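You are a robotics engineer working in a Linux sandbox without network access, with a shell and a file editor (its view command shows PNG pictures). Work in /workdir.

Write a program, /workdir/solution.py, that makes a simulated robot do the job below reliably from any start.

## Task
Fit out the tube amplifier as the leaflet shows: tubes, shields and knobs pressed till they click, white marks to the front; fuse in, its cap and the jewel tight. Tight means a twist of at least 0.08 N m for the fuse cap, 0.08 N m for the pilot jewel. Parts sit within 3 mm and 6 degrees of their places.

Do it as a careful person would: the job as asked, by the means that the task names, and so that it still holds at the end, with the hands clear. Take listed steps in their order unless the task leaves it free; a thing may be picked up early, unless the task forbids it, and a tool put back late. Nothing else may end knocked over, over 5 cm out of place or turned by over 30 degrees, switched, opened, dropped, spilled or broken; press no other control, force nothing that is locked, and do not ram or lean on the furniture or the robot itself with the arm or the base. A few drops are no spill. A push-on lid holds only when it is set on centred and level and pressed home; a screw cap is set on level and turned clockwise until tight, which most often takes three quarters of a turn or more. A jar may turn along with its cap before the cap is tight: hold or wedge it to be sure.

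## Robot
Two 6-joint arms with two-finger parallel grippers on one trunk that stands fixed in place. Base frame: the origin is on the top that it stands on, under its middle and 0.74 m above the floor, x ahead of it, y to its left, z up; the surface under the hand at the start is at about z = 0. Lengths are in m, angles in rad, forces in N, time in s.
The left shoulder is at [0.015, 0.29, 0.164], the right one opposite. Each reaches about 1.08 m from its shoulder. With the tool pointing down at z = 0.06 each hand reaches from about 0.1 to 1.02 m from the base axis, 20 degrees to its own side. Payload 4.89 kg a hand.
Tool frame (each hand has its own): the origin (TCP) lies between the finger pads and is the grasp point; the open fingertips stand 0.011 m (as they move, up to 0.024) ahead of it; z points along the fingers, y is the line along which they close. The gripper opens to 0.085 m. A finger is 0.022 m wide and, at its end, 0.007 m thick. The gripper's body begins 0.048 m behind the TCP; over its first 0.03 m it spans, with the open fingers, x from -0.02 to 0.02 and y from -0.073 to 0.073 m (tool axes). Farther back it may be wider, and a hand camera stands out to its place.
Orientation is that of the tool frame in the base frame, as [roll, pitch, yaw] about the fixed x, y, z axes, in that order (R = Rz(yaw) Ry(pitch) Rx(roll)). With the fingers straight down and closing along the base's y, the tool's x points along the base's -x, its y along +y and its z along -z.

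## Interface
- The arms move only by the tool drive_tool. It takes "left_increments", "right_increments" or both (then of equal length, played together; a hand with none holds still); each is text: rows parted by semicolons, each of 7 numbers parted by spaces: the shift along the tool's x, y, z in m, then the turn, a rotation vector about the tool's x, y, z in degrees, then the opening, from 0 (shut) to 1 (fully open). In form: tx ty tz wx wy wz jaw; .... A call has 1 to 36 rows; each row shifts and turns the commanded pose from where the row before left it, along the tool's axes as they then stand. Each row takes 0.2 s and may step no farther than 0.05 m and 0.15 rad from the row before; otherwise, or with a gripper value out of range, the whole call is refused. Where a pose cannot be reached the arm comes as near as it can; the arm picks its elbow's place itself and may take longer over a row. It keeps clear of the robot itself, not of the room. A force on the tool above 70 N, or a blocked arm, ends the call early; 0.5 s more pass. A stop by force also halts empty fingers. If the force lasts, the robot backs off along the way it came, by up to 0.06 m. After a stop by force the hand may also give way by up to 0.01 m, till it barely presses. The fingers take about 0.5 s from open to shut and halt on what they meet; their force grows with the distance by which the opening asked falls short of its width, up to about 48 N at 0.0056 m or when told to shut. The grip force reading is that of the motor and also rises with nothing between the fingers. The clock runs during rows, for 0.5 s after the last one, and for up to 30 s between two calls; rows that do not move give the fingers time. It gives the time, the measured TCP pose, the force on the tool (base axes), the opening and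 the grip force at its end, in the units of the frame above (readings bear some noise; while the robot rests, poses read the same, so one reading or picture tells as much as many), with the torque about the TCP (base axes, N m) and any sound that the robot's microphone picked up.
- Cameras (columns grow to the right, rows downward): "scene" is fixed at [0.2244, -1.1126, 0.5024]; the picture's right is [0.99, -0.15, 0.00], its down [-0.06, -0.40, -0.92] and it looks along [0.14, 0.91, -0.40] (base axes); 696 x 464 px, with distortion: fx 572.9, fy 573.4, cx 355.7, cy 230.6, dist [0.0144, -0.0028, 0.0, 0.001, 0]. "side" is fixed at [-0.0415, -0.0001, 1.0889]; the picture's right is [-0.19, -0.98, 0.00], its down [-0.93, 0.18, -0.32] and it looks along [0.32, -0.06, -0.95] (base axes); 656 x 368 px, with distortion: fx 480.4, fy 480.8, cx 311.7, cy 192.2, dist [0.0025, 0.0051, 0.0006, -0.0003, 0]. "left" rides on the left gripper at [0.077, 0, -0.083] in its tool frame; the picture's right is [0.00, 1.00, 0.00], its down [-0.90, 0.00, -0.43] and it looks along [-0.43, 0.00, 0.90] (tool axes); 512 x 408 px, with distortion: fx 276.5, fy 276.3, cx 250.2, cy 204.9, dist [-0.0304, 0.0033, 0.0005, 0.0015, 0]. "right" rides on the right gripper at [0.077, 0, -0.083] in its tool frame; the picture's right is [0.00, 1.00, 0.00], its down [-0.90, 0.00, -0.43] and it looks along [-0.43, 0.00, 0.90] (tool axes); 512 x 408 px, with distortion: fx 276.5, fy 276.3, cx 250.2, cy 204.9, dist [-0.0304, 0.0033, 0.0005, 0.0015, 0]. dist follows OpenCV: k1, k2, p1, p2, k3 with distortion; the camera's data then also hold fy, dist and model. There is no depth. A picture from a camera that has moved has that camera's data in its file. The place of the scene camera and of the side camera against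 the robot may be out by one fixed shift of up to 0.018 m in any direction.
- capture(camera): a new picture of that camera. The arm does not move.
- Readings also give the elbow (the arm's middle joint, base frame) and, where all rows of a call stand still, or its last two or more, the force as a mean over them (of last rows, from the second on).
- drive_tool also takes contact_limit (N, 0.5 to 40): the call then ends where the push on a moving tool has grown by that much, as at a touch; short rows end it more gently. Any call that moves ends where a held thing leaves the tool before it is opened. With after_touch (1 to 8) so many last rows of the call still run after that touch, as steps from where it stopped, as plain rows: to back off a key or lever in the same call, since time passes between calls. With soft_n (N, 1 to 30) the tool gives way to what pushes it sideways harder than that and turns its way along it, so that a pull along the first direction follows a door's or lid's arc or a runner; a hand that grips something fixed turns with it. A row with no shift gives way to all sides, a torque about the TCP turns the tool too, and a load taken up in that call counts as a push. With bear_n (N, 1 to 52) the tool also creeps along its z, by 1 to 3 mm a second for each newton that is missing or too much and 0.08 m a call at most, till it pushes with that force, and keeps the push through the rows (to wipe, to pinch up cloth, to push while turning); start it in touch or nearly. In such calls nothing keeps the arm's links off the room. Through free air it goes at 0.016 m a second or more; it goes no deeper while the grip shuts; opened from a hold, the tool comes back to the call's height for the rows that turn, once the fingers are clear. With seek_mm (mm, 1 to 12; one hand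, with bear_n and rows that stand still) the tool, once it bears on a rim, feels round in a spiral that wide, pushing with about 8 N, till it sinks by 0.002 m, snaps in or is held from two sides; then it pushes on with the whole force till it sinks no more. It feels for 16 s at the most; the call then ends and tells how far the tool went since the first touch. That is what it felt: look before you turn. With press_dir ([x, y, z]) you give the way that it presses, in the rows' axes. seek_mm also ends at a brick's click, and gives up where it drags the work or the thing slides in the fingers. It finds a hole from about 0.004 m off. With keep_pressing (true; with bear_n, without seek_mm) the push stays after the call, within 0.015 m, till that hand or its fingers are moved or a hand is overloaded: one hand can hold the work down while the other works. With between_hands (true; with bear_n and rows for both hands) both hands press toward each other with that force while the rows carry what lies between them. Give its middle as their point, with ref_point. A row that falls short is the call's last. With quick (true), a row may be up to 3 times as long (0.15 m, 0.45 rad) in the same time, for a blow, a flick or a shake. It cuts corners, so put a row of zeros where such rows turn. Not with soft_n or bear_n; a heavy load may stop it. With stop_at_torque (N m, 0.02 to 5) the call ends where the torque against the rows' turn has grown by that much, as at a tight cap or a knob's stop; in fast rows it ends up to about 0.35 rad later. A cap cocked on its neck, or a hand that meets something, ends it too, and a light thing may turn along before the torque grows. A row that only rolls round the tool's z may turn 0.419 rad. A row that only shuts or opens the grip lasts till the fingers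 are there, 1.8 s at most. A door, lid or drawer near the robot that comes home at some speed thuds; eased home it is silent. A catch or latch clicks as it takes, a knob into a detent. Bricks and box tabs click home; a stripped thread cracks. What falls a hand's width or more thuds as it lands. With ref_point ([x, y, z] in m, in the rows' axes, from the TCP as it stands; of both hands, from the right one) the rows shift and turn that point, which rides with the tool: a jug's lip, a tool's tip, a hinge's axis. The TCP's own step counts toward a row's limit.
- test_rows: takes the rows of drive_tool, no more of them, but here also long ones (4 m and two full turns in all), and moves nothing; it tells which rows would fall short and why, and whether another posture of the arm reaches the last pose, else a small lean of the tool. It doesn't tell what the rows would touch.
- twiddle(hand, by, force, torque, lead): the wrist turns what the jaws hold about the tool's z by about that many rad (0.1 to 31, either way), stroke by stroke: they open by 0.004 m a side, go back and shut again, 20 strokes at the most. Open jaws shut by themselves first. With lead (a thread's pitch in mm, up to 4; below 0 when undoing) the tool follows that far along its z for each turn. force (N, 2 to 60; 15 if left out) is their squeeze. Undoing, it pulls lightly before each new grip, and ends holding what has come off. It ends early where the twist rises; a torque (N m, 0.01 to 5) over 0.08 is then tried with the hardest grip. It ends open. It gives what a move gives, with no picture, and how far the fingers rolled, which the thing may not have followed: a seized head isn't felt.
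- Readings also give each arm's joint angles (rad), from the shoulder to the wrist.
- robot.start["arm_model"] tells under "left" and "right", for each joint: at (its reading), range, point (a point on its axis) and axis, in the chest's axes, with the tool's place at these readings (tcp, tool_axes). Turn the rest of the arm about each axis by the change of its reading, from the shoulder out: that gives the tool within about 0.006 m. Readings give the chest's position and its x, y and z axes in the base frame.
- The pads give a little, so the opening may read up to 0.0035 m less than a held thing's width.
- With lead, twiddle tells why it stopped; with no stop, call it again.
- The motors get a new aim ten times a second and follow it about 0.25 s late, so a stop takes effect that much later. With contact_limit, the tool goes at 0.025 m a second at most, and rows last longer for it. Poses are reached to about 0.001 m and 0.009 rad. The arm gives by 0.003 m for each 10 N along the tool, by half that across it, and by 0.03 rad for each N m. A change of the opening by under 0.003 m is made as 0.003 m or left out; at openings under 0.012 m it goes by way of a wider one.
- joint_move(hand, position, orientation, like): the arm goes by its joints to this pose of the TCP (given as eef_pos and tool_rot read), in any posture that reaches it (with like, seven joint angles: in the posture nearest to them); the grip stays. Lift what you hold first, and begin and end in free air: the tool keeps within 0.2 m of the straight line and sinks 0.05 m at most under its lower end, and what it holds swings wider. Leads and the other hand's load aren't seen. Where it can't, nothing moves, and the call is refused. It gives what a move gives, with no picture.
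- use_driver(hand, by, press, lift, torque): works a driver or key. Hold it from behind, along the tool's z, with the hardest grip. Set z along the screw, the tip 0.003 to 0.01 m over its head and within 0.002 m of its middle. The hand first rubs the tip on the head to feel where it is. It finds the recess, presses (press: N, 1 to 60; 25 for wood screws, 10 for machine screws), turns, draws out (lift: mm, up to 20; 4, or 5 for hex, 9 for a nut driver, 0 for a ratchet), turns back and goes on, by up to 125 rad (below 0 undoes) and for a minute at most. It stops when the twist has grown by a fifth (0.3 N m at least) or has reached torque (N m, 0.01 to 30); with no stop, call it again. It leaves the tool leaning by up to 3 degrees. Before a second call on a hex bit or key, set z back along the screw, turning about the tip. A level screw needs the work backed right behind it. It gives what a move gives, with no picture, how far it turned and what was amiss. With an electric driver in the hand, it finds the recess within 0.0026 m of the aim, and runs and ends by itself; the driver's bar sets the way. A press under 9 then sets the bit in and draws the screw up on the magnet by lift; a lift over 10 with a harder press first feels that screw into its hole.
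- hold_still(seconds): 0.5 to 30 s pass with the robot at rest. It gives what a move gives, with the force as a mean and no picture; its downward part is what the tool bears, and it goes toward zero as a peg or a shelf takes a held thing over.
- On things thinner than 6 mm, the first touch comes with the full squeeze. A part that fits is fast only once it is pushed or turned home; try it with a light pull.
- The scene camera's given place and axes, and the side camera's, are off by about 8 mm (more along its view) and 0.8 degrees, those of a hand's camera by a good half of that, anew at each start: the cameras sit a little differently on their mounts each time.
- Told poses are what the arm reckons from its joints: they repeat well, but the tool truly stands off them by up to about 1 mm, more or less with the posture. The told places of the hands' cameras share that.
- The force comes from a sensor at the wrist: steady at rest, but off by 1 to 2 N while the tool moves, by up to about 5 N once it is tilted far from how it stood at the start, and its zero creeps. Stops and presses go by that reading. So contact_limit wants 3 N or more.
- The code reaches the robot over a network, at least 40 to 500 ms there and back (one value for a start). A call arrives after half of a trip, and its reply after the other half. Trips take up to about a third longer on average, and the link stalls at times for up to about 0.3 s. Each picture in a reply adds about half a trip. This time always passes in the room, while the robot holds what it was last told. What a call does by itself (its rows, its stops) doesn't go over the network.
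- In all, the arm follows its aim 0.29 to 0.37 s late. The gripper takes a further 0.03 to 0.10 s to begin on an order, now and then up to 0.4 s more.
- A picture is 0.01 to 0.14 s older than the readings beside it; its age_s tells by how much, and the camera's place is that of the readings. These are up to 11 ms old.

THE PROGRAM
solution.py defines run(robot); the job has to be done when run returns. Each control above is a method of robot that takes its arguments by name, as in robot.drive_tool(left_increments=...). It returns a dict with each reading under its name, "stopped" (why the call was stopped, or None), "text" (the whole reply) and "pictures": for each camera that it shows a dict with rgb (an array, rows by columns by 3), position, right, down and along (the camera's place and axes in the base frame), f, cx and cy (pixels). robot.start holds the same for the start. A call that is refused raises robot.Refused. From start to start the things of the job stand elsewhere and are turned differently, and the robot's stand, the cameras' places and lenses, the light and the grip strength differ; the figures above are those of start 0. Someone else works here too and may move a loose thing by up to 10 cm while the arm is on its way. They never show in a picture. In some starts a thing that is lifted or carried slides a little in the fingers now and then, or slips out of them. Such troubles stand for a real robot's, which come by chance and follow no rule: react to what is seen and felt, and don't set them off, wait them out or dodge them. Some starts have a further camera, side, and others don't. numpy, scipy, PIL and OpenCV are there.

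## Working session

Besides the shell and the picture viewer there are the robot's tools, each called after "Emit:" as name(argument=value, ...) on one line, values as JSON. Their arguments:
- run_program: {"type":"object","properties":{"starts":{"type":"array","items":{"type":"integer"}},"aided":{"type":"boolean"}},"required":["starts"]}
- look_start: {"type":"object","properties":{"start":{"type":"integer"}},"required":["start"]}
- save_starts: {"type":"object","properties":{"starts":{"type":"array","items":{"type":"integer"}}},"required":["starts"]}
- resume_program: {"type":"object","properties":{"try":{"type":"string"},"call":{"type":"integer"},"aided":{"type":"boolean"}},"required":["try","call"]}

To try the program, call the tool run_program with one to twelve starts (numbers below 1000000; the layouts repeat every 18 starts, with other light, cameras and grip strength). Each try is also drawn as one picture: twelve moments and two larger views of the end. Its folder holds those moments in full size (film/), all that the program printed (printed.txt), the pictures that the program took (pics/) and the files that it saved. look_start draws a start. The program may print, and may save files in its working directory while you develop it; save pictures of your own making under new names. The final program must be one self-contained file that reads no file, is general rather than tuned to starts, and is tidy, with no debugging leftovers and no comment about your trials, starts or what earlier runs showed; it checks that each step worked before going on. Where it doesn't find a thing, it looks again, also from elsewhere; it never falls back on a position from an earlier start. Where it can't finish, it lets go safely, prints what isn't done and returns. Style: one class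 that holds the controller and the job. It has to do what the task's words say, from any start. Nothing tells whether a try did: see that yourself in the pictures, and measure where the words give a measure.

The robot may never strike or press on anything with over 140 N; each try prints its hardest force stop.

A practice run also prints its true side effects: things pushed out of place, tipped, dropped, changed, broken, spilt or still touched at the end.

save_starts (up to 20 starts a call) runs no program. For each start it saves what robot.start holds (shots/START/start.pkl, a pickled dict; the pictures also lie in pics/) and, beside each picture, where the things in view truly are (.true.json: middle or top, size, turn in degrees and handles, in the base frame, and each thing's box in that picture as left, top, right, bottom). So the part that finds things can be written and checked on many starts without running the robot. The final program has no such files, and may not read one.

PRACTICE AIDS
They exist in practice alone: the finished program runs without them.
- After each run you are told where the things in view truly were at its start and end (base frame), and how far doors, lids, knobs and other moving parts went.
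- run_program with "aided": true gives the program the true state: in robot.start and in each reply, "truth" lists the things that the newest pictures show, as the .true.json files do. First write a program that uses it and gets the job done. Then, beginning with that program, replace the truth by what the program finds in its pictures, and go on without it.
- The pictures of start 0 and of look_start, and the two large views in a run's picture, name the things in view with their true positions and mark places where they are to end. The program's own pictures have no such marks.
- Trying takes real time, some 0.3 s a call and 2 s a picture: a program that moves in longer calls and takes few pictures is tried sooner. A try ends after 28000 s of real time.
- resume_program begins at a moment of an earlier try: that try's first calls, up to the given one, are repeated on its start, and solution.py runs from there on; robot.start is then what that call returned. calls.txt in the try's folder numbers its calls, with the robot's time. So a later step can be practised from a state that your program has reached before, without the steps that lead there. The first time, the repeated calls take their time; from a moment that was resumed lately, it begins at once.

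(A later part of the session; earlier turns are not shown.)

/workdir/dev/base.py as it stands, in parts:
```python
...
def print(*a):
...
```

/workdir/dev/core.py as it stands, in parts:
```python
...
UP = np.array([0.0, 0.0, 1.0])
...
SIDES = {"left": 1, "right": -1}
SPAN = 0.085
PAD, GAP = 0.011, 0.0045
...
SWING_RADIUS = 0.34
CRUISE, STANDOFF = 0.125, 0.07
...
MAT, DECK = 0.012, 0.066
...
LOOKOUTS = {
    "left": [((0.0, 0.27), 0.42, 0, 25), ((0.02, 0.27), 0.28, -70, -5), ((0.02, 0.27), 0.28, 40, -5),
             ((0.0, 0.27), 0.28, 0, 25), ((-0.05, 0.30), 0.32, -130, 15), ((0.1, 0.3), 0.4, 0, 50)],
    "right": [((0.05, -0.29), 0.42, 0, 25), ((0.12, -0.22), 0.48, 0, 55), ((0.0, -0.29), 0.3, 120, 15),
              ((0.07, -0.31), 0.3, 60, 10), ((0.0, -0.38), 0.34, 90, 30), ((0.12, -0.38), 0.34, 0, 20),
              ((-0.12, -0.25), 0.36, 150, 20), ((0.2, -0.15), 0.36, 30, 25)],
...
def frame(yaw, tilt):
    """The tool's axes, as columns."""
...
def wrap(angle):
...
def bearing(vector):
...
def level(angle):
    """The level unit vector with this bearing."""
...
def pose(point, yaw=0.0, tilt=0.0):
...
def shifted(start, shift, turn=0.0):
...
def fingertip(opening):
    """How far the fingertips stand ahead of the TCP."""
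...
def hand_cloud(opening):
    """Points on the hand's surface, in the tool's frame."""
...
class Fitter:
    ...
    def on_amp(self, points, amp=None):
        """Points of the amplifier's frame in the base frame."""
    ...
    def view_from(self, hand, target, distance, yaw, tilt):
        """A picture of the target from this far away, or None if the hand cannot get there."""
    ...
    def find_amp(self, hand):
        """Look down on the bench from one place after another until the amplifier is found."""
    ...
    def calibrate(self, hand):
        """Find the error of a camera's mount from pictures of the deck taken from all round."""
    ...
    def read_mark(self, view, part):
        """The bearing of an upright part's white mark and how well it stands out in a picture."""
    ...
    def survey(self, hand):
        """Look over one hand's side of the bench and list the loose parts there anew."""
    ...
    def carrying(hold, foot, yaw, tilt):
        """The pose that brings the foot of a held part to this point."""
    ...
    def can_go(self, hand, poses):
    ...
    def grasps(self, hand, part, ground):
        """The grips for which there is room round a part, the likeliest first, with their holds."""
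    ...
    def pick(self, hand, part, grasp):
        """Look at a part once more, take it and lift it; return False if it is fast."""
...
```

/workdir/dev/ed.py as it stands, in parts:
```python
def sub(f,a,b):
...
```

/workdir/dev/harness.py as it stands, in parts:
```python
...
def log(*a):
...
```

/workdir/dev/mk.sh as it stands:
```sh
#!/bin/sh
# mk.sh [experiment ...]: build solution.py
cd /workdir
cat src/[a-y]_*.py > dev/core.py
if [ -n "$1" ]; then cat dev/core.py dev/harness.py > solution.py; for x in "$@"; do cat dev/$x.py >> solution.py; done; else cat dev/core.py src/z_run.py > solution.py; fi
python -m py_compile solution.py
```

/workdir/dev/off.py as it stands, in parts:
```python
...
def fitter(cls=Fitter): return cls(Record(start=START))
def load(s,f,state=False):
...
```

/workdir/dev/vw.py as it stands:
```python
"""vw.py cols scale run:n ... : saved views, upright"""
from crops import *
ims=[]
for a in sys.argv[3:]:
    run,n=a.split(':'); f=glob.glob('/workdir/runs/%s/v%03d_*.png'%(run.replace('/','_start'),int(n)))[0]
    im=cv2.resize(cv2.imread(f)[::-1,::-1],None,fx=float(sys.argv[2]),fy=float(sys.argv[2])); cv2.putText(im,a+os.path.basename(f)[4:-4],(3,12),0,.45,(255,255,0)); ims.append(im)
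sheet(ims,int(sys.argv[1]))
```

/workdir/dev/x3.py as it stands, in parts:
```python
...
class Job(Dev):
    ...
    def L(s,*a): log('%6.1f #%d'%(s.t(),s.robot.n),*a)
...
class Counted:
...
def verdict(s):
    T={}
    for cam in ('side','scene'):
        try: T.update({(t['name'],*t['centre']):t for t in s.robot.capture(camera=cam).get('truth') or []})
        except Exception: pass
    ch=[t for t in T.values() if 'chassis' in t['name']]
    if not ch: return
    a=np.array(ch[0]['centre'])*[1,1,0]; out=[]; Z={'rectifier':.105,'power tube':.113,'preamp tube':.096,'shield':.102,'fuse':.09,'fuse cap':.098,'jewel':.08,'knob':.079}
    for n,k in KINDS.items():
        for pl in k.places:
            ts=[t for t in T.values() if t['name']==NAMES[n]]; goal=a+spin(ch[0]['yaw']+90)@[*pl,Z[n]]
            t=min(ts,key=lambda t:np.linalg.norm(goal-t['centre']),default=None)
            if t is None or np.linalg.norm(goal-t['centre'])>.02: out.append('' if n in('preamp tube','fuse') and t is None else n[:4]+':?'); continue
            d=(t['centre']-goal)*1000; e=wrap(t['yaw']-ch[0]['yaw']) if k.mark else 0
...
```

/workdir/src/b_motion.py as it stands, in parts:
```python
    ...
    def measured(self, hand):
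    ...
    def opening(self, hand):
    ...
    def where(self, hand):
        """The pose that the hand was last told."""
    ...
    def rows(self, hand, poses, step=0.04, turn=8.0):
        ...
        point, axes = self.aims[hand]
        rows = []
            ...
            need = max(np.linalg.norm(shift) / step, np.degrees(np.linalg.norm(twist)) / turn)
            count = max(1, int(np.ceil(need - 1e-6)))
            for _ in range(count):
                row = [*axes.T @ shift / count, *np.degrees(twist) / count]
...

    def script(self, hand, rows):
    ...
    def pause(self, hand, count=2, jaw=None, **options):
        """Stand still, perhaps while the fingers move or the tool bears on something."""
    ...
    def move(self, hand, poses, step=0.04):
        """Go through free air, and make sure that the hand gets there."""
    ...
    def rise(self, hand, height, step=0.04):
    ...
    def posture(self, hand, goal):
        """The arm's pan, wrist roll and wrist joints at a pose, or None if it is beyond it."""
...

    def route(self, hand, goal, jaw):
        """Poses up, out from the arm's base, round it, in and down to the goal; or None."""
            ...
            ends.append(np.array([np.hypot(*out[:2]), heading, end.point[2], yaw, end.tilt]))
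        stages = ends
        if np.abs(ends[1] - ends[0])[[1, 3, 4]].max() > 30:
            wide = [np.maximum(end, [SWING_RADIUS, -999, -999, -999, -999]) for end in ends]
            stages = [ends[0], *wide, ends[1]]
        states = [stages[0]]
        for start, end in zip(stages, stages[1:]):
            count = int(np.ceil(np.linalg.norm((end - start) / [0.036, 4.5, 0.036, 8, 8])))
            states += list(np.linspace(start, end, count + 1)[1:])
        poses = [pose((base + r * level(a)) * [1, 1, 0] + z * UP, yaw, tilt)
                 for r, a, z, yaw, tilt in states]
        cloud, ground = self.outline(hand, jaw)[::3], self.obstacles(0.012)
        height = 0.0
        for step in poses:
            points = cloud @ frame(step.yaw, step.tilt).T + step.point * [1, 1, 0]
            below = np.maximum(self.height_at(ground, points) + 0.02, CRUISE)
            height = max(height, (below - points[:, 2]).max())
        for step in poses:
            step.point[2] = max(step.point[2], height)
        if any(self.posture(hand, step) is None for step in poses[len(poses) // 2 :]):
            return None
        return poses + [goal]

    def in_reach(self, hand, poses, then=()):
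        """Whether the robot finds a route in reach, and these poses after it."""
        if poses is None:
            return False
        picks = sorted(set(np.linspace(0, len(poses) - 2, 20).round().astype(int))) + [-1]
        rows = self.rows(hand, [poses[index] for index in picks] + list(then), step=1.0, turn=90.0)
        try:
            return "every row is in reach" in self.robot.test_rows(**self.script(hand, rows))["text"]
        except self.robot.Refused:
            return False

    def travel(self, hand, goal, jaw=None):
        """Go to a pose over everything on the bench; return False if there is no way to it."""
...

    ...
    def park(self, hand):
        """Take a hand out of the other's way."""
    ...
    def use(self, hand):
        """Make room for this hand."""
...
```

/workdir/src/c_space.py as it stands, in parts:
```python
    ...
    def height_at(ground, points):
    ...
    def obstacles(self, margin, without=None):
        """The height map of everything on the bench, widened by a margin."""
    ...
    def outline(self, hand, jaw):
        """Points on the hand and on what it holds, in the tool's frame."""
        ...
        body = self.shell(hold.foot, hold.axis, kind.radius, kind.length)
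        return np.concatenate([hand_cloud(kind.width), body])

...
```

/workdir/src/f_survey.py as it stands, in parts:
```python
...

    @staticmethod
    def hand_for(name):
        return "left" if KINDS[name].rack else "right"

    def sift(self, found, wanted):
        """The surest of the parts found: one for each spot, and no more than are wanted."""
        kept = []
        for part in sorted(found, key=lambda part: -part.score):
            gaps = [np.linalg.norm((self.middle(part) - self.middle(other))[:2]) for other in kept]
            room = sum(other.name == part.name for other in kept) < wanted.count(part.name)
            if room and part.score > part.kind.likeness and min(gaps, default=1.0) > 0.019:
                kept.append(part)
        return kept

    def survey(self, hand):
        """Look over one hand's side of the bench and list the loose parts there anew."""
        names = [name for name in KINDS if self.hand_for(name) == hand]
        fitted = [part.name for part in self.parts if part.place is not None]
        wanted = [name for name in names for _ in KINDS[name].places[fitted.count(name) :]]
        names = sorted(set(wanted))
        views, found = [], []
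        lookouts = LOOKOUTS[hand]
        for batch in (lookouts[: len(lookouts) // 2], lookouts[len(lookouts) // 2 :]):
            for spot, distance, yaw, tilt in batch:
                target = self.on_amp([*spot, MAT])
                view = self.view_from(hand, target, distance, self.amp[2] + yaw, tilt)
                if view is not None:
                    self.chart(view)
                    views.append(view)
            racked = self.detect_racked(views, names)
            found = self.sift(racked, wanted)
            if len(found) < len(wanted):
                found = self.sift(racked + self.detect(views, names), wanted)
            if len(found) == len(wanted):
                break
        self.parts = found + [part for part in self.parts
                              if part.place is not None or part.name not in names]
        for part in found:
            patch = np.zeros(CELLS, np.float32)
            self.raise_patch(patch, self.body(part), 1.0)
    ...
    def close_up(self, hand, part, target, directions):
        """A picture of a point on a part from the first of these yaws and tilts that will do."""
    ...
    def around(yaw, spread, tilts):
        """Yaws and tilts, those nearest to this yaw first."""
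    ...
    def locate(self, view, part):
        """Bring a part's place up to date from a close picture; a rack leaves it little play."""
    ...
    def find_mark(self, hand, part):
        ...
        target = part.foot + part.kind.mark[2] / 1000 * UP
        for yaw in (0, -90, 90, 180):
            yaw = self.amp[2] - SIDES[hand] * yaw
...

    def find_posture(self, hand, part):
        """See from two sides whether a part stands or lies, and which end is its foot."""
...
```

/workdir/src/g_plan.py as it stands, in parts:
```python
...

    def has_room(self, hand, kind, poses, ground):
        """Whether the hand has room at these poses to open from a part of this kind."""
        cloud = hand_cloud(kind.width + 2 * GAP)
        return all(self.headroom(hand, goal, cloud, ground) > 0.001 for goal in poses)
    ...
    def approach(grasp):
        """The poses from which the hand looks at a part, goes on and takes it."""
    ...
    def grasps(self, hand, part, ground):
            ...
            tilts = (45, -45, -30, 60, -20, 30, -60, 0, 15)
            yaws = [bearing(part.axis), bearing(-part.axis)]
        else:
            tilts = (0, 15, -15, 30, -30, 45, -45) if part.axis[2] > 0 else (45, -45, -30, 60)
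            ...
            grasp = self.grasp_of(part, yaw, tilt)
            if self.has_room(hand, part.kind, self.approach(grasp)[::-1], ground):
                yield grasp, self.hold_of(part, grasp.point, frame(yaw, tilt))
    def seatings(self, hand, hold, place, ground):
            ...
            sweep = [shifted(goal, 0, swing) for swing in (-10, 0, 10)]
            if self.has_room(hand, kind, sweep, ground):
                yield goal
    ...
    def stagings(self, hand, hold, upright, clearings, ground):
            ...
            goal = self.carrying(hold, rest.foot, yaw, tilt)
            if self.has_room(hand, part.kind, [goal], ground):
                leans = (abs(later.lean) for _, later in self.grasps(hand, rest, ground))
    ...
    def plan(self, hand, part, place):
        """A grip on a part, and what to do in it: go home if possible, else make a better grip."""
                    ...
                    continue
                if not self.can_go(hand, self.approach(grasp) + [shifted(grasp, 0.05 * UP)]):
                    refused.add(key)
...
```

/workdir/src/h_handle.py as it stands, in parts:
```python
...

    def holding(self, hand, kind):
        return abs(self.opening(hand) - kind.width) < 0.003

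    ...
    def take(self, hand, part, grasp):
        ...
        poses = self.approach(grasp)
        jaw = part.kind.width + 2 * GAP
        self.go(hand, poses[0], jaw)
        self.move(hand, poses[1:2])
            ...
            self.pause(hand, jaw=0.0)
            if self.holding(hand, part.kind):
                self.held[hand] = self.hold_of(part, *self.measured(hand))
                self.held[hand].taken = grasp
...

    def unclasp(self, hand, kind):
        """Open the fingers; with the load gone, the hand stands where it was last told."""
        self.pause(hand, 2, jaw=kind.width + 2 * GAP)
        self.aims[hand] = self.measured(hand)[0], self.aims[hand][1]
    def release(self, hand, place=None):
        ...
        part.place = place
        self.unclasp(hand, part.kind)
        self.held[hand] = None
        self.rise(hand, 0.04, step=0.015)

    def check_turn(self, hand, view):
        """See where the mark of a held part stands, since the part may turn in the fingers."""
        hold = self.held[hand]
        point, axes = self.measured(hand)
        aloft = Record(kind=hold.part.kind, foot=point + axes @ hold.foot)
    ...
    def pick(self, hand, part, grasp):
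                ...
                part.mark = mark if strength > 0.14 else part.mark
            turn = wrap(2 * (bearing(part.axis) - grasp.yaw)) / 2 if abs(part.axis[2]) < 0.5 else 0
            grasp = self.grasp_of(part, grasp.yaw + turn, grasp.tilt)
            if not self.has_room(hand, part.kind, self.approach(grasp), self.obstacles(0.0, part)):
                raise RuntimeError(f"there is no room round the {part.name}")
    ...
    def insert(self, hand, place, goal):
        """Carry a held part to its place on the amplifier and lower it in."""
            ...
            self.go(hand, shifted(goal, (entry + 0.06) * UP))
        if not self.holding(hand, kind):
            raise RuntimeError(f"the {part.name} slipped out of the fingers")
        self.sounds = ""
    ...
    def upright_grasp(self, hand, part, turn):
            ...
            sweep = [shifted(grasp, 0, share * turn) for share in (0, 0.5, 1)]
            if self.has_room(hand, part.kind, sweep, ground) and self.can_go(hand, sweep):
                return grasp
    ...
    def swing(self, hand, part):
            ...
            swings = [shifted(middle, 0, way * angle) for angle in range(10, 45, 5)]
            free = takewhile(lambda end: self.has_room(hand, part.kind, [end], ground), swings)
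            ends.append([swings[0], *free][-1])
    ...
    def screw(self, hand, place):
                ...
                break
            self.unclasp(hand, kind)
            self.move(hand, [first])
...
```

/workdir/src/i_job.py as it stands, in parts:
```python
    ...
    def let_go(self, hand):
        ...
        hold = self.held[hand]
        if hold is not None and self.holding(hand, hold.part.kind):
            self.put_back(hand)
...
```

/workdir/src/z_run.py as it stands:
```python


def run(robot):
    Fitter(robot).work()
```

```bash
cd /workdir/dev; cat ../runs/030_start67/log.txt
```

```text
0 right hand would fall short: row 1 (row 1: the arm would meet the robot's body; short by 0.045 m and 0.0 rad; no clear p
0.03 right hand would fall short: row 1 (row 1: the arm would meet the robot's body; short by 0.045 m and 0.0 rad; no clear p
0.085 right hand would fall short: row 1 (row 1: the arm would meet the robot's body; short by 0.045 m and 0.0 rad; no clear p
15 -30- -15- 0-
30 -75- -60- -45- -30- -15- 0- 15- 30- 45+ 60-
45 -90- -75- -60- -45- -30- -15+ 0+ 15+ 30+ 45+ 60- 75-
55 -90- -75- -60- -45- -30- -15+ 0+ 15+ 30+ 45+ 90-
-15 150- 165- 180-
-30 -165- -150- -135+ -120- 165- 180-
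-45 -165+ -150+ 180-
['[ 285.7 -399.5  151.1] y0 t27', '[ 257.1 -400.5  151.1] y0 t28', '[ 228.6 -402.   151.1] y0 t30', '[ 228.6 -402.   104.2] y0 t30'] every row is in reach
```

```bash
cd /workdir/dev; cat > a.py <<'E'
import re,glob,numpy as np
R={}
for f in glob.glob('../runs/02[5-8]*/log.txt'):
    kind=None
    for l in open(f):
        m=re.search(r'FIT (\w+)',l)
        if m: kind=m.group(1)
        m=re.search(r'mark v(\d+) (\w+) (\S+)/(\S+) \| truth .* mark (\S+) T',l)
        if m and m.group(2)=='exam':
            e=abs((float(m.group(3))-float(m.group(5))+180)%360-180)
            R.setdefault((kind,e<15),[]).append(float(m.group(4)))
for k in sorted(R): print(k,sorted(R[k]))
E
python a.py; cat ed.py
```

```text
('knob', True) [0.3, 0.32, 0.32, 0.32, 0.33, 0.33, 0.34, 0.34, 0.34, 0.35, 0.36, 0.36, 0.37, 0.37, 0.37, 0.39, 0.4, 0.4, 0.41, 0.44, 0.44, 0.47, 0.47, 0.48, 0.48, 0.48, 0.51, 0.51, 0.53, 0.53, 0.54, 0.54, 0.56]
('power', False) [-0.0, -0.0, 0.0, 0.0, 0.0, 0.01, 0.01, 0.01, 0.01, 0.01, 0.01, 0.02, 0.02, 0.02, 0.03, 0.04]
('power', True) [0.13, 0.14, 0.15, 0.16, 0.16, 0.16, 0.16, 0.17, 0.17, 0.17, 0.18, 0.2, 0.2, 0.2, 0.22, 0.22]
('rectifier', False) [0.0, 0.0, -0.0, 0.0, -0.0, -0.0, -0.0, -0.0, 0.0, -0.0, 0.01, 0.01, 0.01, 0.01, 0.01, 0.01, 0.01, 0.01, 0.02, 0.03]
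('rectifier', True) [0.04, 0.04, 0.05, 0.07, 0.1, 0.12, 0.14, 0.14, 0.14, 0.15, 0.15, 0.15]
def sub(f,a,b):
    f='/workdir/'+f; s=open(f).read(); assert s.count(a)==1,(f,a,s.count(a)); open(f,'w').write(s.replace(a,b))
```

```bash
cd /workdir/dev; cp -r ../src /tmp/src_028; cat > p.py <<'E'
from ed import sub
B='src/b_motion.py'
s=open('/workdir/'+B).read()
a=s.index('        stages = ends\n'); b=s.index('    def travel(')
s=s[:a]+'''        stages = ends
        if np.abs(ends[1] - ends[0])[[1, 3, 4]].max() > 30:
            wide = [np.r_[max(end[0], SWING_RADIUS), end[1:]] for end in ends]
            stages = [ends[0], *wide, ends[1]]
        cloud, ground = self.outline(hand, jaw)[::3], self.obstacles(0.012)
        poses = []
        for start, end in zip(stages, stages[1:]):
            count = int(np.ceil(np.linalg.norm((end - start) / [0.036, 4.5, 0.036, 8, 8])))
            leg = [pose((base + radius * level(heading)) * [1, 1, 0] + z * UP, yaw, tilt)
                   for radius, heading, z, yaw, tilt in np.linspace(start, end, count + 1)]
            height = max(self.cruise_height(step, cloud, ground) for step in leg)
            poses += [shifted(step, max(height - step.point[2], 0) * UP) for step in leg]
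        if any(self.posture(hand, step) is None for step in poses[len(poses) // 2 :]):
            return None
        return poses + [goal]

    def in_reach(self, hand, poses, then=()):
        """Whether the robot finds a route in reach, and these poses after it."""
        if poses is None:
            return False
        aims = [aim for _, aim in self.rows(hand, [*poses, *then], step=0.03)] or [self.aims[hand]]
        middle = aims[10:-16]
        aims = aims[:10] + middle[:: len(middle) // 10 + 1] + aims[10:][-16:]
        rows = []
        for (point, axes), aim in zip([self.aims[hand]] + aims, aims):
            turn = Rotation.from_matrix(axes.T @ aim[1]).as_rotvec(degrees=True)
            rows.append(([*axes.T @ (aim[0] - point), *turn], aim))
        try:
            verdict = self.robot.test_rows(**self.script(hand, rows))["text"]
        except self.robot.Refused:
            return False
        return "every row is in reach" in verdict

'''+s[b:]
open('/workdir/'+B,'w').write(s)
sub(B,'''aims = [aim for _, aim in self.rows(hand, [*poses, *then], step=0.03)] or [self.aims[hand]]''','''aims = [aim for _, aim in self.rows(hand, [*poses, *then], step=0.03)]''')
sub(B,'''    def route(self, hand, goal, jaw):''','''    def cruise_height(self, step, cloud, ground):
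        """How high the hand has to be at this step of a route to pass over everything."""
        points = cloud @ frame(step.yaw, step.tilt).T + step.point * [1, 1, 0]
        return (np.maximum(self.height_at(ground, points) + 0.02, CRUISE) - points[:, 2]).max()

    def route(self, hand, goal, jaw):''')
sub(B,'''            count = max(1, int(np.ceil(need - 1e-6)))
''','''            count = max(int(np.ceil(need - 1e-6)), not rows)
''')
sub('src/i_job.py','''        self.held[hand] = None
        self.rise(hand, 0.04, step=0.015)
''','''        self.held[hand] = None
        here = self.where(hand)
        out = level(bearing(here.point - self.bases[hand]))
        for shift in (0.05 * UP, 0.04 * UP + 0.03 * out, 0.01 * UP + 0.06 * out):
            if self.in_reach(hand, [shifted(here, shift)]):
                return self.move(hand, [shifted(here, shift)], step=0.015)
''')
F='src/f_survey.py'
s=open('/workdir/'+F).read()
a=s.index('        for yaw in (0, -90, 90, 180):'); b=s.index('    def find_posture')
s=s[:a]+'''        yaws = [self.amp[2] - SIDES[hand] * turn for turn in (0, -75, 75, 180, -130, 130)]
        best = 0.0
        while yaws and best < 0.08:
            view = self.close_up(hand, part, target, self.around(yaws.pop(0), 40, (0, 20, -20, 40)))
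            if view is not None:
                seen = Record(**vars(part))
                self.locate(view, seen)
                mark, strength = self.read_mark(view, seen)
                if strength > max(best + 0.005, 0.03):
                    part.mark, best = mark, strength
                    yaws.insert(0, mark + 180)
        if best < 0.04:
            raise RuntimeError(f"the mark of the {part.name} was not found")

'''+s[b:]
open('/workdir/'+F,'w').write(s)

# grips with their own width
G='src/g_plan.py'
s=open('/workdir/'+G).read()
a=s.index('    @staticmethod\n    def grasp_of'); b=s.index('    @staticmethod\n    def carrying')
s=s[:a]+'''    @staticmethod
    def endwise(part, yaw):
        """Whether fingers at this yaw close on the two ends of a part."""
        return abs(level(yaw + 90) @ part.axis) > 0.7

    def width_of(self, part, yaw):
        if self.endwise(part, yaw):
            return part.kind.length
        return part.kind.width if part.axis[2] > -0.5 else 2 * part.kind.radius

    def grasp_of(self, part, yaw, tilt):
        """The pose in which the pads take a part, clear of what it rests on and will stand on."""
        forward = frame(yaw, tilt)[:, 2]
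        kind, axis = part.kind, part.axis
        along = abs(forward @ (UP if self.endwise(part, yaw) else axis))
        corner = PAD * (along + np.sqrt(max(1 - along**2, 0.0)))
        spare = max(corner + min(0.0025, kind.radius / 3) - kind.width / 2, 0)
        height = kind.grips[bool(along < 0.99)] + corner
        if self.endwise(part, yaw):
            centre = self.middle(part) + spare * UP
        else:
            centre = part.foot + axis * (height if axis[2] > -0.5 else kind.length - height)
            back = axis * (forward @ axis) - forward
            centre += (axis[2] < 0.5) * spare * back / max(np.linalg.norm(back), 1e-6)
        return pose(centre - (fingertip(self.width_of(part, yaw)) - PAD) * forward, yaw, tilt)

    def hold_of(self, part, point, axes):
        """How a part sits in the hand that takes it at this point, with these axes."""
        yaw = bearing(axes[:, 1]) - 90
        endwise = self.endwise(part, yaw)
        axis = axes.T @ part.axis * ([0, 1, 0] if endwise else [1, 0, 1])
        axis /= np.linalg.norm(axis)
        middle = axes.T @ (self.middle(part) - point) * [1, 0, 1]
        return Record(part=part, width=self.width_of(part, yaw), axis=axis,
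                      foot=middle - axis * part.kind.length / 2,
                      turn=None if part.mark is None else part.mark - yaw,
                      lean=90.0 if endwise else np.degrees(np.arctan2(axis[0], -axis[2])))

'''+s[b:]
open('/workdir/'+G,'w').write(s)
sub(G,'''    def has_room(self, hand, kind, poses, ground):
        """Whether the hand has room at these poses to open from a part of this kind."""
        cloud = hand_cloud(kind.width + 2 * GAP)''','''    def has_room(self, hand, width, poses, ground):
        """Whether the hand has room at these poses to open from a grip of this width."""
        cloud = hand_cloud(width + 2 * GAP)''')
sub(G,'''            yaws = [bearing(part.axis), bearing(-part.axis)]
''','''            turns = (0, 180) if part.kind.rack else (0, 180, 90, -90)
            yaws = [bearing(part.axis) + turn for turn in turns]
''')
sub(G,'''            if self.has_room(hand, part.kind, self.approach(grasp)[::-1], ground):''','''            if self.has_room(hand, self.width_of(part, yaw), self.approach(grasp)[::-1], ground):''')
sub(G,'self.has_room(hand, kind, sweep, ground)','self.has_room(hand, hold.width, sweep, ground)')
sub(G,'self.has_room(hand, part.kind, [goal], ground)','self.has_room(hand, hold.width, [goal], ground)')
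sub(G,'[shifted(grasp, 0.05 * UP)]','[shifted(grasp, CRUISE * UP)]')
sub('src/c_space.py','hand_cloud(kind.width), body','hand_cloud(hold.width), body')
H='src/h_handle.py'
sub(H,'''    def holding(self, hand, kind):
        return abs(self.opening(hand) - kind.width) < 0.003''','''    def holding(self, hand, width):
        return abs(self.opening(hand) - width) < 0.003''')
sub(H,'''        jaw = part.kind.width + 2 * GAP
''','''        width = self.width_of(part, grasp.yaw)
        jaw = width + 2 * GAP
''')
sub(H,'''            if self.holding(hand, part.kind):
                self.held''','''            if self.holding(hand, width):
                self.held''')
sub(H,'''    def unclasp(self, hand, kind):''','''    def unclasp(self, hand):''')
sub(H,'jaw=kind.width + 2 * GAP)','jaw=self.held[hand].width + 2 * GAP)')
sub(H,'self.unclasp(hand, part.kind)','self.unclasp(hand)')
sub(H,'self.unclasp(hand, kind)','self.unclasp(hand)')
sub(H,'''wrap(2 * (bearing(part.axis) - grasp.yaw)) / 2''','''wrap(4 * (bearing(part.axis) - grasp.yaw)) / 4''')
sub(H,'''            if not self.has_room(hand, part.kind, self.approach(grasp), self.obstacles(0.0, part)):''','''            width = self.width_of(part, grasp.yaw)
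            if not self.has_room(hand, width, self.approach(grasp), self.obstacles(0.0, part)):''')
sub(H,'''        if not self.holding(hand, kind):
            raise''','''        if not self.holding(hand, hold.width):
            raise''')
sub(H,'self.has_room(hand, part.kind, sweep, ground)','self.has_room(hand, part.kind.width, sweep, ground)')
sub(H,'self.has_room(hand, part.kind, [end], ground)','self.has_room(hand, part.kind.width, [end], ground)')
sub(H,'''            if not self.holding(hand, kind):
                break''','''            if not self.holding(hand, kind.width):
                break''')
sub('src/i_job.py','self.holding(hand, hold.part.kind)','self.holding(hand, hold.width)')
E
python p.py; sh mk.sh x3; cat > a.py <<'E'
from crops import *
import time
for run in ('60','66'):
    f=sorted(glob.glob('../runs/028_start%s/state*.pkl'%run))[-1]
    s=fitter(); vars(s).update(pickle.load(open(f,'rb'))); s.can_go=lambda h,p: s.route(h,p[0],SPAN) is not None
    for k in s.parts:
      if k.place is None and k.name in('shield','fuse cap','jewel'):
        t=time.time(); 
        try: g,aim=s.plan('right',k,k.kind.places[0]); print(run,k.name,k.foot.round(3),k.axis.round(2),g.point.round(3),round(wrap(g.yaw)),g.tilt,aim,s.width_of(k,g.yaw),round(time.time()-t,1))
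        except RuntimeError as e: print(run,k.name,k.foot.round(3),k.axis.round(2),e)
E
python a.py
```

```text
60 shield [ 0.284 -0.172  0.027] [1. 0. 0.] [ 0.312 -0.178  0.037] -90 45.0 lying 0.055 0.6
60 fuse cap [ 0.352 -0.225  0.012] [0. 0. 1.] [ 0.352 -0.225  0.044] 0 0.0 home 0.021 0.2
60 jewel [ 0.407 -0.333  0.022] [-0. -0. -1.] [ 0.407 -0.35   0.027] -90 45.0 lying 0.021 0.8
66 shield [ 0.497 -0.174  0.027] [0.24 0.97 0.  ] [ 0.501 -0.147  0.037] -14 -20.0 lying 0.055 0.6
66 jewel [ 0.44  -0.317  0.01 ] [0.1  0.99 0.  ] [ 0.443 -0.29   0.027] 84 45.0 upright 0.021 0.3
66 fuse cap [ 0.512 -0.234  0.012] [0. 0. 1.] [ 0.506 -0.234  0.042] 0 -30.0 upright 0.021 0.4
```

```bash
cd /workdir/dev; sed -i 's/int(np.ceil(need - 1e-6)), not rows)/int(np.ceil(need - 1e-6)), 0 if rows else 1)/' ../src/b_motion.py
cat > x6.py <<'E'

def run(robot):
    s=Job(Counted(robot)); rng=np.random.default_rng(int(abs(robot.start['left_eef_pos'][1])*1e4))
    s.use('left'); s.find_amp('left')
    for h,names in (('left',['preamp tube','rectifier','power tube','preamp tube','fuse']),('right',['knob','shield','fuse cap','jewel','knob','knob'])):
        s.use(h); s.calibrate(h); s.survey(h)
        for n in names:
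            try:
                p=max([p for p in s.parts if p.name==n],key=lambda p:p.foot[0]); 
                g=next(g for g,_ in s.grasps(h,p,s.obstacles(.004,p)) if s.can_go(h,s.approach(g)))
                s.pick(h,p,g)
                goal=s.carrying(s.held[h],s.on_amp([*p.kind.places[0],.16]),g.yaw,g.tilt)
                r=s.route(h,goal,0); top=r[0].point[2]; k=int(rng.integers(1,len(r)))//2+1
                s.move(h,r[:k]); at=s.measured(h)[0]; s.pause(h,4,jaw=SPAN); s.held[h]=None; s.parts=[q for q in s.parts if q is not p]
                s.L('dropped',n,'from',p.foot.round(3),'at',at.round(3))
            except Exception as e: s.L('TROUBLE',n,repr(e)); s.held[h]=None
        s.tag='fallen'
        for spot,d,yaw,tilt in LOOKOUTS[h]+[((0,0),.35,0,25),((0,0),.3,70,10)]:
            s.view_from(h,s.on_amp([*spot,MAT]),d,s.amp[2]+yaw,tilt)
    s.park('right')
E
sh mk.sh x3 x6
```

```text
(no output)
```

Emit:
run_program(starts=[3,4,5,7], aided=true)

```text
start 3: the program ran to its end; ended at 423 s after 261 calls; force stops 0; side effects: none; picture: runs/031_start3/film.png
truly, at the start (base frame, m): rectifier tube middle [0.26, 0.305, 0.052], turned -40.0 degrees; power tube middle [0.39, 0.305, 0.06], turned -150.0 degrees; power tube middle [0.325, 0.305, 0.06], turned -65.0 degrees; preamp tube middle [0.39, 0.235, 0.04], turned -90.0 degrees; tube shield middle [0.425, -0.225, 0.04], turned -90.0 degrees; preamp tube middle [0.325, 0.235, 0.04], turned -90.0 degrees; tube shield middle [0.359, -0.225, 0.04], turned -90.0 degrees; preamp tube middle [0.26, 0.235, 0.04], turned -90.0 degrees; tube shield middle [0.293, -0.225, 0.04], turned -90.0 degrees; fuse cap middle [0.348, -0.372, 0.01], turned 176.0 degrees; pilot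 jewel middle [0.444, -0.295, 0.023], turned 40.0 degrees; amplifier knob middle [0.218, -0.241, 0.022], turned 81.0 degrees; amplifier knob middle [0.304, -0.318, 0.022], turned -37.0 degrees; amplifier knob middle [0.249, -0.3, 0.022], turned -20.0 degrees; amplifier knob middle [0.188, -0.3, 0.022], turned -110.0 degrees; amplifier leaflet middle [0.59, -0.365, 0.133], turned -90.0 degrees
truly, at the end (base frame, m): glass fuse middle [0.216, 0.301, 0.015], turned -132.0 degrees; rectifier tube middle [0.259, 0.194, 0.028], turned -107.0 degrees; power tube middle [0.392, 0.304, 0.044], turned -170.0 degrees; power tube middle [0.325, 0.305, 0.06], turned -65.0 degrees; preamp tube middle [0.377, 0.183, 0.04], turned -102.0 degrees; tube shield middle [0.474, -0.213, 0.027], turned 140.0 degrees; preamp tube middle [0.324, 0.188, 0.022], turned 116.0 degrees; tube shield middle [0.359, -0.225, 0.04], turned -90.0 degrees; preamp tube middle [0.26, 0.235, 0.04], turned -90.0 degrees; tube shield middle [0.293, -0.225, 0.04], turned -90.0 degrees; fuse cap middle [0.401, -0.365, 0.01], turned -165.0 degrees; pilot jewel middle [0.383, -0.202, 0.023], turned 26.0 degrees; amplifier knob middle [0.254, -0.129, 0.076], turned 71.0 degrees; amplifier knob middle [0.375, -0.289, 0.022], turned -31.0 degrees; amplifier knob middle [0.273, -0.286, 0.022], turned -24.0 degrees; amplifier knob middle [0.188, -0.3, 0.022], turned -110.0 degrees

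start 4: the program ran to its end; ended at 335 s after 237 calls; force stops 0; side effects: amp power on the floor; picture: runs/031_start4/film.png
truly, at the start (base frame, m): rectifier tube middle [0.31, 0.255, 0.052], turned -40.0 degrees; power tube middle [0.44, 0.255, 0.06], turned -150.0 degrees; power tube middle [0.375, 0.255, 0.06], turned -65.0 degrees; preamp tube middle [0.44, 0.185, 0.04], turned -90.0 degrees; tube shield middle [0.475, -0.275, 0.04], turned -90.0 degrees; preamp tube middle [0.375, 0.185, 0.04], turned -90.0 degrees; tube shield middle [0.409, -0.275, 0.04], turned -90.0 degrees; preamp tube middle [0.31, 0.185, 0.04], turned -90.0 degrees; tube shield middle [0.343, -0.275, 0.04], turned -90.0 degrees; fuse cap middle [0.504, -0.389, 0.025], turned -123.0 degrees; pilot jewel middle [0.38, -0.394, 0.023], turned -1.0 degrees; amplifier knob middle [0.275, -0.275, 0.022], turned -55.0 degrees; amplifier knob middle [0.36, -0.35, 0.022], turned -140.0 degrees; amplifier knob middle [0.299, -0.35, 0.022], turned -20.0 degrees; amplifier knob middle [0.238, -0.35, 0.022], turned -110.0 degrees; amplifier leaflet middle [0.635, -0.44, 0.133], turned -90.0 degrees
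truly, at the end (base frame, m): rectifier tube middle [0.372, 0.148, 0.058], turned -39.0 degrees; power tube middle [0.771, 0.067, -0.724], turned -64.0 degrees; power tube middle [0.375, 0.255, 0.06], turned -65.0 degrees; preamp tube middle [0.442, 0.143, 0.022], turned 95.0 degrees; tube shield middle [0.417, -0.172, 0.156], turned -90.0 degrees; preamp tube middle [0.372, 0.188, 0.04], turned -91.0 degrees; tube shield middle [0.409, -0.275, 0.04], turned -90.0 degrees; preamp tube middle [0.31, 0.185, 0.04], turned -90.0 degrees; tube shield middle [0.343, -0.275, 0.04], turned -90.0 degrees; fuse cap middle [0.504, -0.388, 0.025], turned -116.0 degrees; pilot jewel middle [0.395, -0.299, 0.023], turned 10.0 degrees; amplifier knob middle [0.288, -0.251, 0.022], turned -57.0 degrees; amplifier knob middle [0.402, -0.389, 0.022], turned -135.0 degrees; amplifier knob middle [0.357, -0.333, 0.022], turned -23.0 degrees; amplifier knob middle [0.238, -0.35, 0.022], turned -110.0 degrees; amplifier leaflet middle [0.635, -0.44, 0.133], turned -90.0 degrees

start 5: the program ran to its end; ended at 333 s after 219 calls; force stops 0; side effects: amp rectifier on the floor; amp power on the floor; amp preamp on the floor; picture: runs/031_start5/film.png
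truly, at the start (base frame, m): rectifier tube middle [0.26, 0.305, 0.052], turned -40.0 degrees; power tube middle [0.39, 0.305, 0.06], turned -150.0 degrees; power tube middle [0.325, 0.305, 0.06], turned -65.0 degrees; preamp tube middle [0.39, 0.235, 0.04], turned -90.0 degrees; tube shield middle [0.425, -0.225, 0.04], turned -90.0 degrees; preamp tube middle [0.325, 0.235, 0.04], turned -90.0 degrees; tube shield middle [0.359, -0.225, 0.04], turned -90.0 degrees; preamp tube middle [0.26, 0.235, 0.04], turned -90.0 degrees; tube shield middle [0.293, -0.225, 0.04], turned -90.0 degrees; fuse cap middle [0.443, -0.348, 0.025], turned 88.0 degrees; pilot jewel middle [0.369, -0.282, 0.023], turned -64.0 degrees; amplifier knob middle [0.212, -0.211, 0.022], turned -52.0 degrees; amplifier knob middle [0.31, -0.3, 0.022], turned -140.0 degrees; amplifier knob middle [0.249, -0.3, 0.022], turned -20.0 degrees; amplifier knob middle [0.188, -0.3, 0.022], turned -110.0 degrees; amplifier leaflet middle [0.585, -0.39, 0.133], turned -90.0 degrees
truly, at the end (base frame, m): rectifier tube middle [0.702, 0.849, -0.724], turned -80.0 degrees; power tube middle [0.706, -0.012, -0.724], turned 108.0 degrees; power tube middle [0.325, 0.305, 0.06], turned -65.0 degrees; preamp tube middle [0.793, 0.192, -0.73], turned 172.0 degrees; tube shield middle [0.415, -0.203, 0.04], turned -91.0 degrees; preamp tube middle [0.321, 0.239, 0.04], turned -102.0 degrees; tube shield middle [0.359, -0.225, 0.04], turned -90.0 degrees; preamp tube middle [0.26, 0.235, 0.04], turned -90.0 degrees; tube shield middle [0.293, -0.225, 0.04], turned -90.0 degrees; fuse cap middle [0.453, -0.129, 0.025], turned 83.0 degrees; pilot jewel middle [0.368, -0.283, 0.023], turned -68.0 degrees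; amplifier knob middle [0.212, -0.211, 0.022], turned -52.0 degrees; amplifier knob middle [0.328, -0.252, 0.022], turned -140.0 degrees; amplifier knob middle [0.249, -0.3, 0.022], turned -20.0 degrees; amplifier knob middle [0.188, -0.3, 0.022], turned -110.0 degrees; tour t-shirt middle [0.314, 0.486, 0.035], its own corners (two of the hem, then the upper outer ends) [[0.338, 0.426, 0.001], [0.291, 0.477, 0.001], [0.325, 0.592, 0.001], [0.353, 0.51, 0.001]], the middle of its top edge [0.336, 0.502, 0.077], 17% lying open

start 7: the program ran to its end; ended at 391 s after 260 calls; force stops 0; side effects: none; picture: runs/031_start7/film.png
truly, at the start (base frame, m): rectifier tube middle [0.26, 0.305, 0.052], turned -40.0 degrees; power tube middle [0.39, 0.305, 0.06], turned -150.0 degrees; power tube middle [0.325, 0.305, 0.06], turned -65.0 degrees; preamp tube middle [0.39, 0.235, 0.04], turned -90.0 degrees; tube shield middle [0.425, -0.225, 0.04], turned -90.0 degrees; preamp tube middle [0.325, 0.235, 0.04], turned -90.0 degrees; tube shield middle [0.359, -0.225, 0.04], turned -90.0 degrees; preamp tube middle [0.26, 0.235, 0.04], turned -90.0 degrees; tube shield middle [0.293, -0.225, 0.04], turned -90.0 degrees; fuse cap middle [0.367, -0.3, 0.025], turned -90.0 degrees; pilot jewel middle [0.329, -0.348, 0.023], turned -111.0 degrees; amplifier knob middle [0.225, -0.225, 0.022], turned -55.0 degrees; amplifier knob middle [0.31, -0.3, 0.022], turned -140.0 degrees; amplifier knob middle [0.249, -0.3, 0.022], turned -20.0 degrees; amplifier knob middle [0.188, -0.3, 0.022], turned -110.0 degrees; amplifier leaflet middle [0.592, -0.424, 0.133], turned -89.0 degrees
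truly, at the end (base frame, m): rectifier tube middle [0.279, 0.283, 0.066], turned -49.0 degrees; power tube middle [0.398, 0.28, 0.074], turned -156.0 degrees; power tube middle [0.325, 0.305, 0.06], turned -65.0 degrees; preamp tube middle [0.349, 0.197, 0.032], turned -70.0 degrees; tube shield middle [0.414, -0.198, 0.04], turned -90.0 degrees; preamp tube middle [0.294, 0.195, 0.022], turned -78.0 degrees; tube shield middle [0.359, -0.225, 0.04], turned -90.0 degrees; preamp tube middle [0.26, 0.235, 0.04], turned -90.0 degrees; tube shield middle [0.293, -0.225, 0.04], turned -90.0 degrees; fuse cap middle [0.377, -0.386, 0.01], turned -1.0 degrees; pilot jewel middle [0.39, -0.287, 0.022], turned -157.0 degrees; amplifier knob middle [0.253, -0.135, 0.076], turned -56.0 degrees; amplifier knob middle [0.367, -0.123, 0.138], turned -146.0 degrees; amplifier knob middle [0.32, -0.255, 0.022], turned -23.0 degrees; amplifier knob middle [0.188, -0.3, 0.022], turned -110.0 degrees; amplifier leaflet middle [0.592, -0.424, 0.133], turned -89.0 degrees
```

```bash
cd /workdir/dev; cat > a.py <<'E'
import glob,pickle,collections
C=collections.Counter()
for f in glob.glob('../runs/028_start62/v*.pkl'):
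    for t in pickle.load(open(f,'rb'))['read'].get('truth') or []: C[t['name']]+=1
print(C)
E
python a.py; ls ../runs/031_start3 | grep -v '^v' | tr '\n' ' '; grep dropped ../runs/031_start5/log.txt | cut -c1-110; rm -f /tmp/m.png; python vw.py 3 0.8 $(for r in 3 7; do for f in $(ls ../runs/031_start$r/v*fallen.png | head -3); do echo 031/$r:$(basename $f | cut -c2-4); done; done)
```

```text
Counter({'amplifier knob': 336, 'preamp tube': 252, 'tube shield': 252, 'power tube': 168, 'rectifier tube': 84, 'fuse cap': 84, 'pilot jewel': 84, 'glass fuse': 58, 'tube amplifier chassis': 16, 'tour t-shirt': 4, 'amplifier project board': 2, 'amplifier leaflet': 2, 'orange patch plug': 2})
calls.txt film film.png log.txt pics printed.txt solution.py   57.9 #39 dropped preamp tube from [0.388 0.235 0.012] at [0.354 0.13  0.199]
  77.1 #52 dropped rectifier from [0.259 0.306 0.014] at [0.334 0.18  0.214]
  95.4 #65 dropped power tube from [0.389 0.306 0.014] at [0.397 0.279 0.229]
 127.4 #89 dropped fuse from [0.195 0.236 0.012] at [0.212 0.218 0.171]
 243.9 #159 dropped shield from [ 0.425 -0.226  0.012] at [ 0.416 -0.202  0.203]
 264.2 #172 dropped fuse cap from [ 0.442 -0.348  0.012] at [ 0.448 -0.129  0.192]
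 283.1 #185 dropped jewel from [ 0.37  -0.283  0.012] at [ 0.369 -0.283  0.176]
```

View /tmp/m.png

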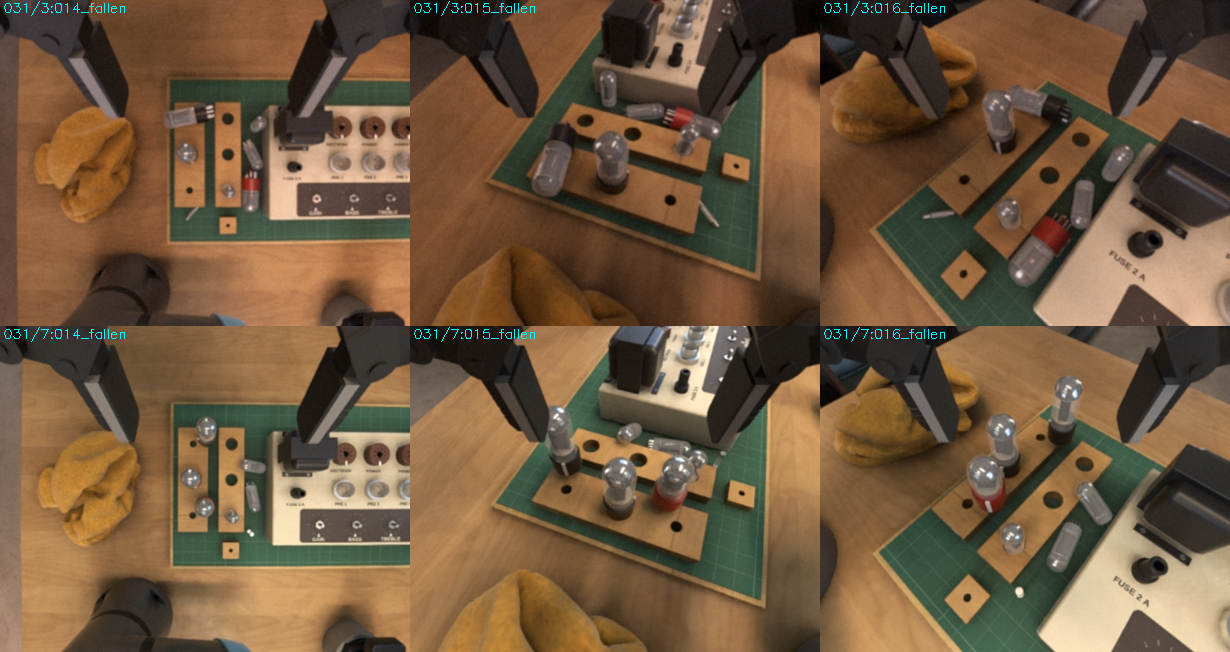

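```bash
cd /workdir/dev; cat > p.py <<'E'
from ed import sub
sub('dev/x3.py','''    T={}
    for cam in ('side','scene'):
        try: T.update({(t['name'],*t['centre']):t for t in s.robot.capture(camera=cam).get('truth') or []})
        except Exception: pass
    ch=[t for t in T.values() if 'chassis' in t['name']]
    if not ch: return
''','''    if 'truth' not in s.robot.start: return
    s.keep=False; s.view_from('right',s.on_amp([0,0,0]),.54,0,25)
    T={(t['name'],*t['centre']):t for t in s.readings.get('truth') or []}
    ch=[t for t in T.values() if 'chassis' in t['name']] or [dict(centre=[*s.amp[:2].round(4),0],yaw=round(s.amp[2]-90,1))]
''')
E
python p.py; sh mk.sh x3
```

```text
(no output)
```

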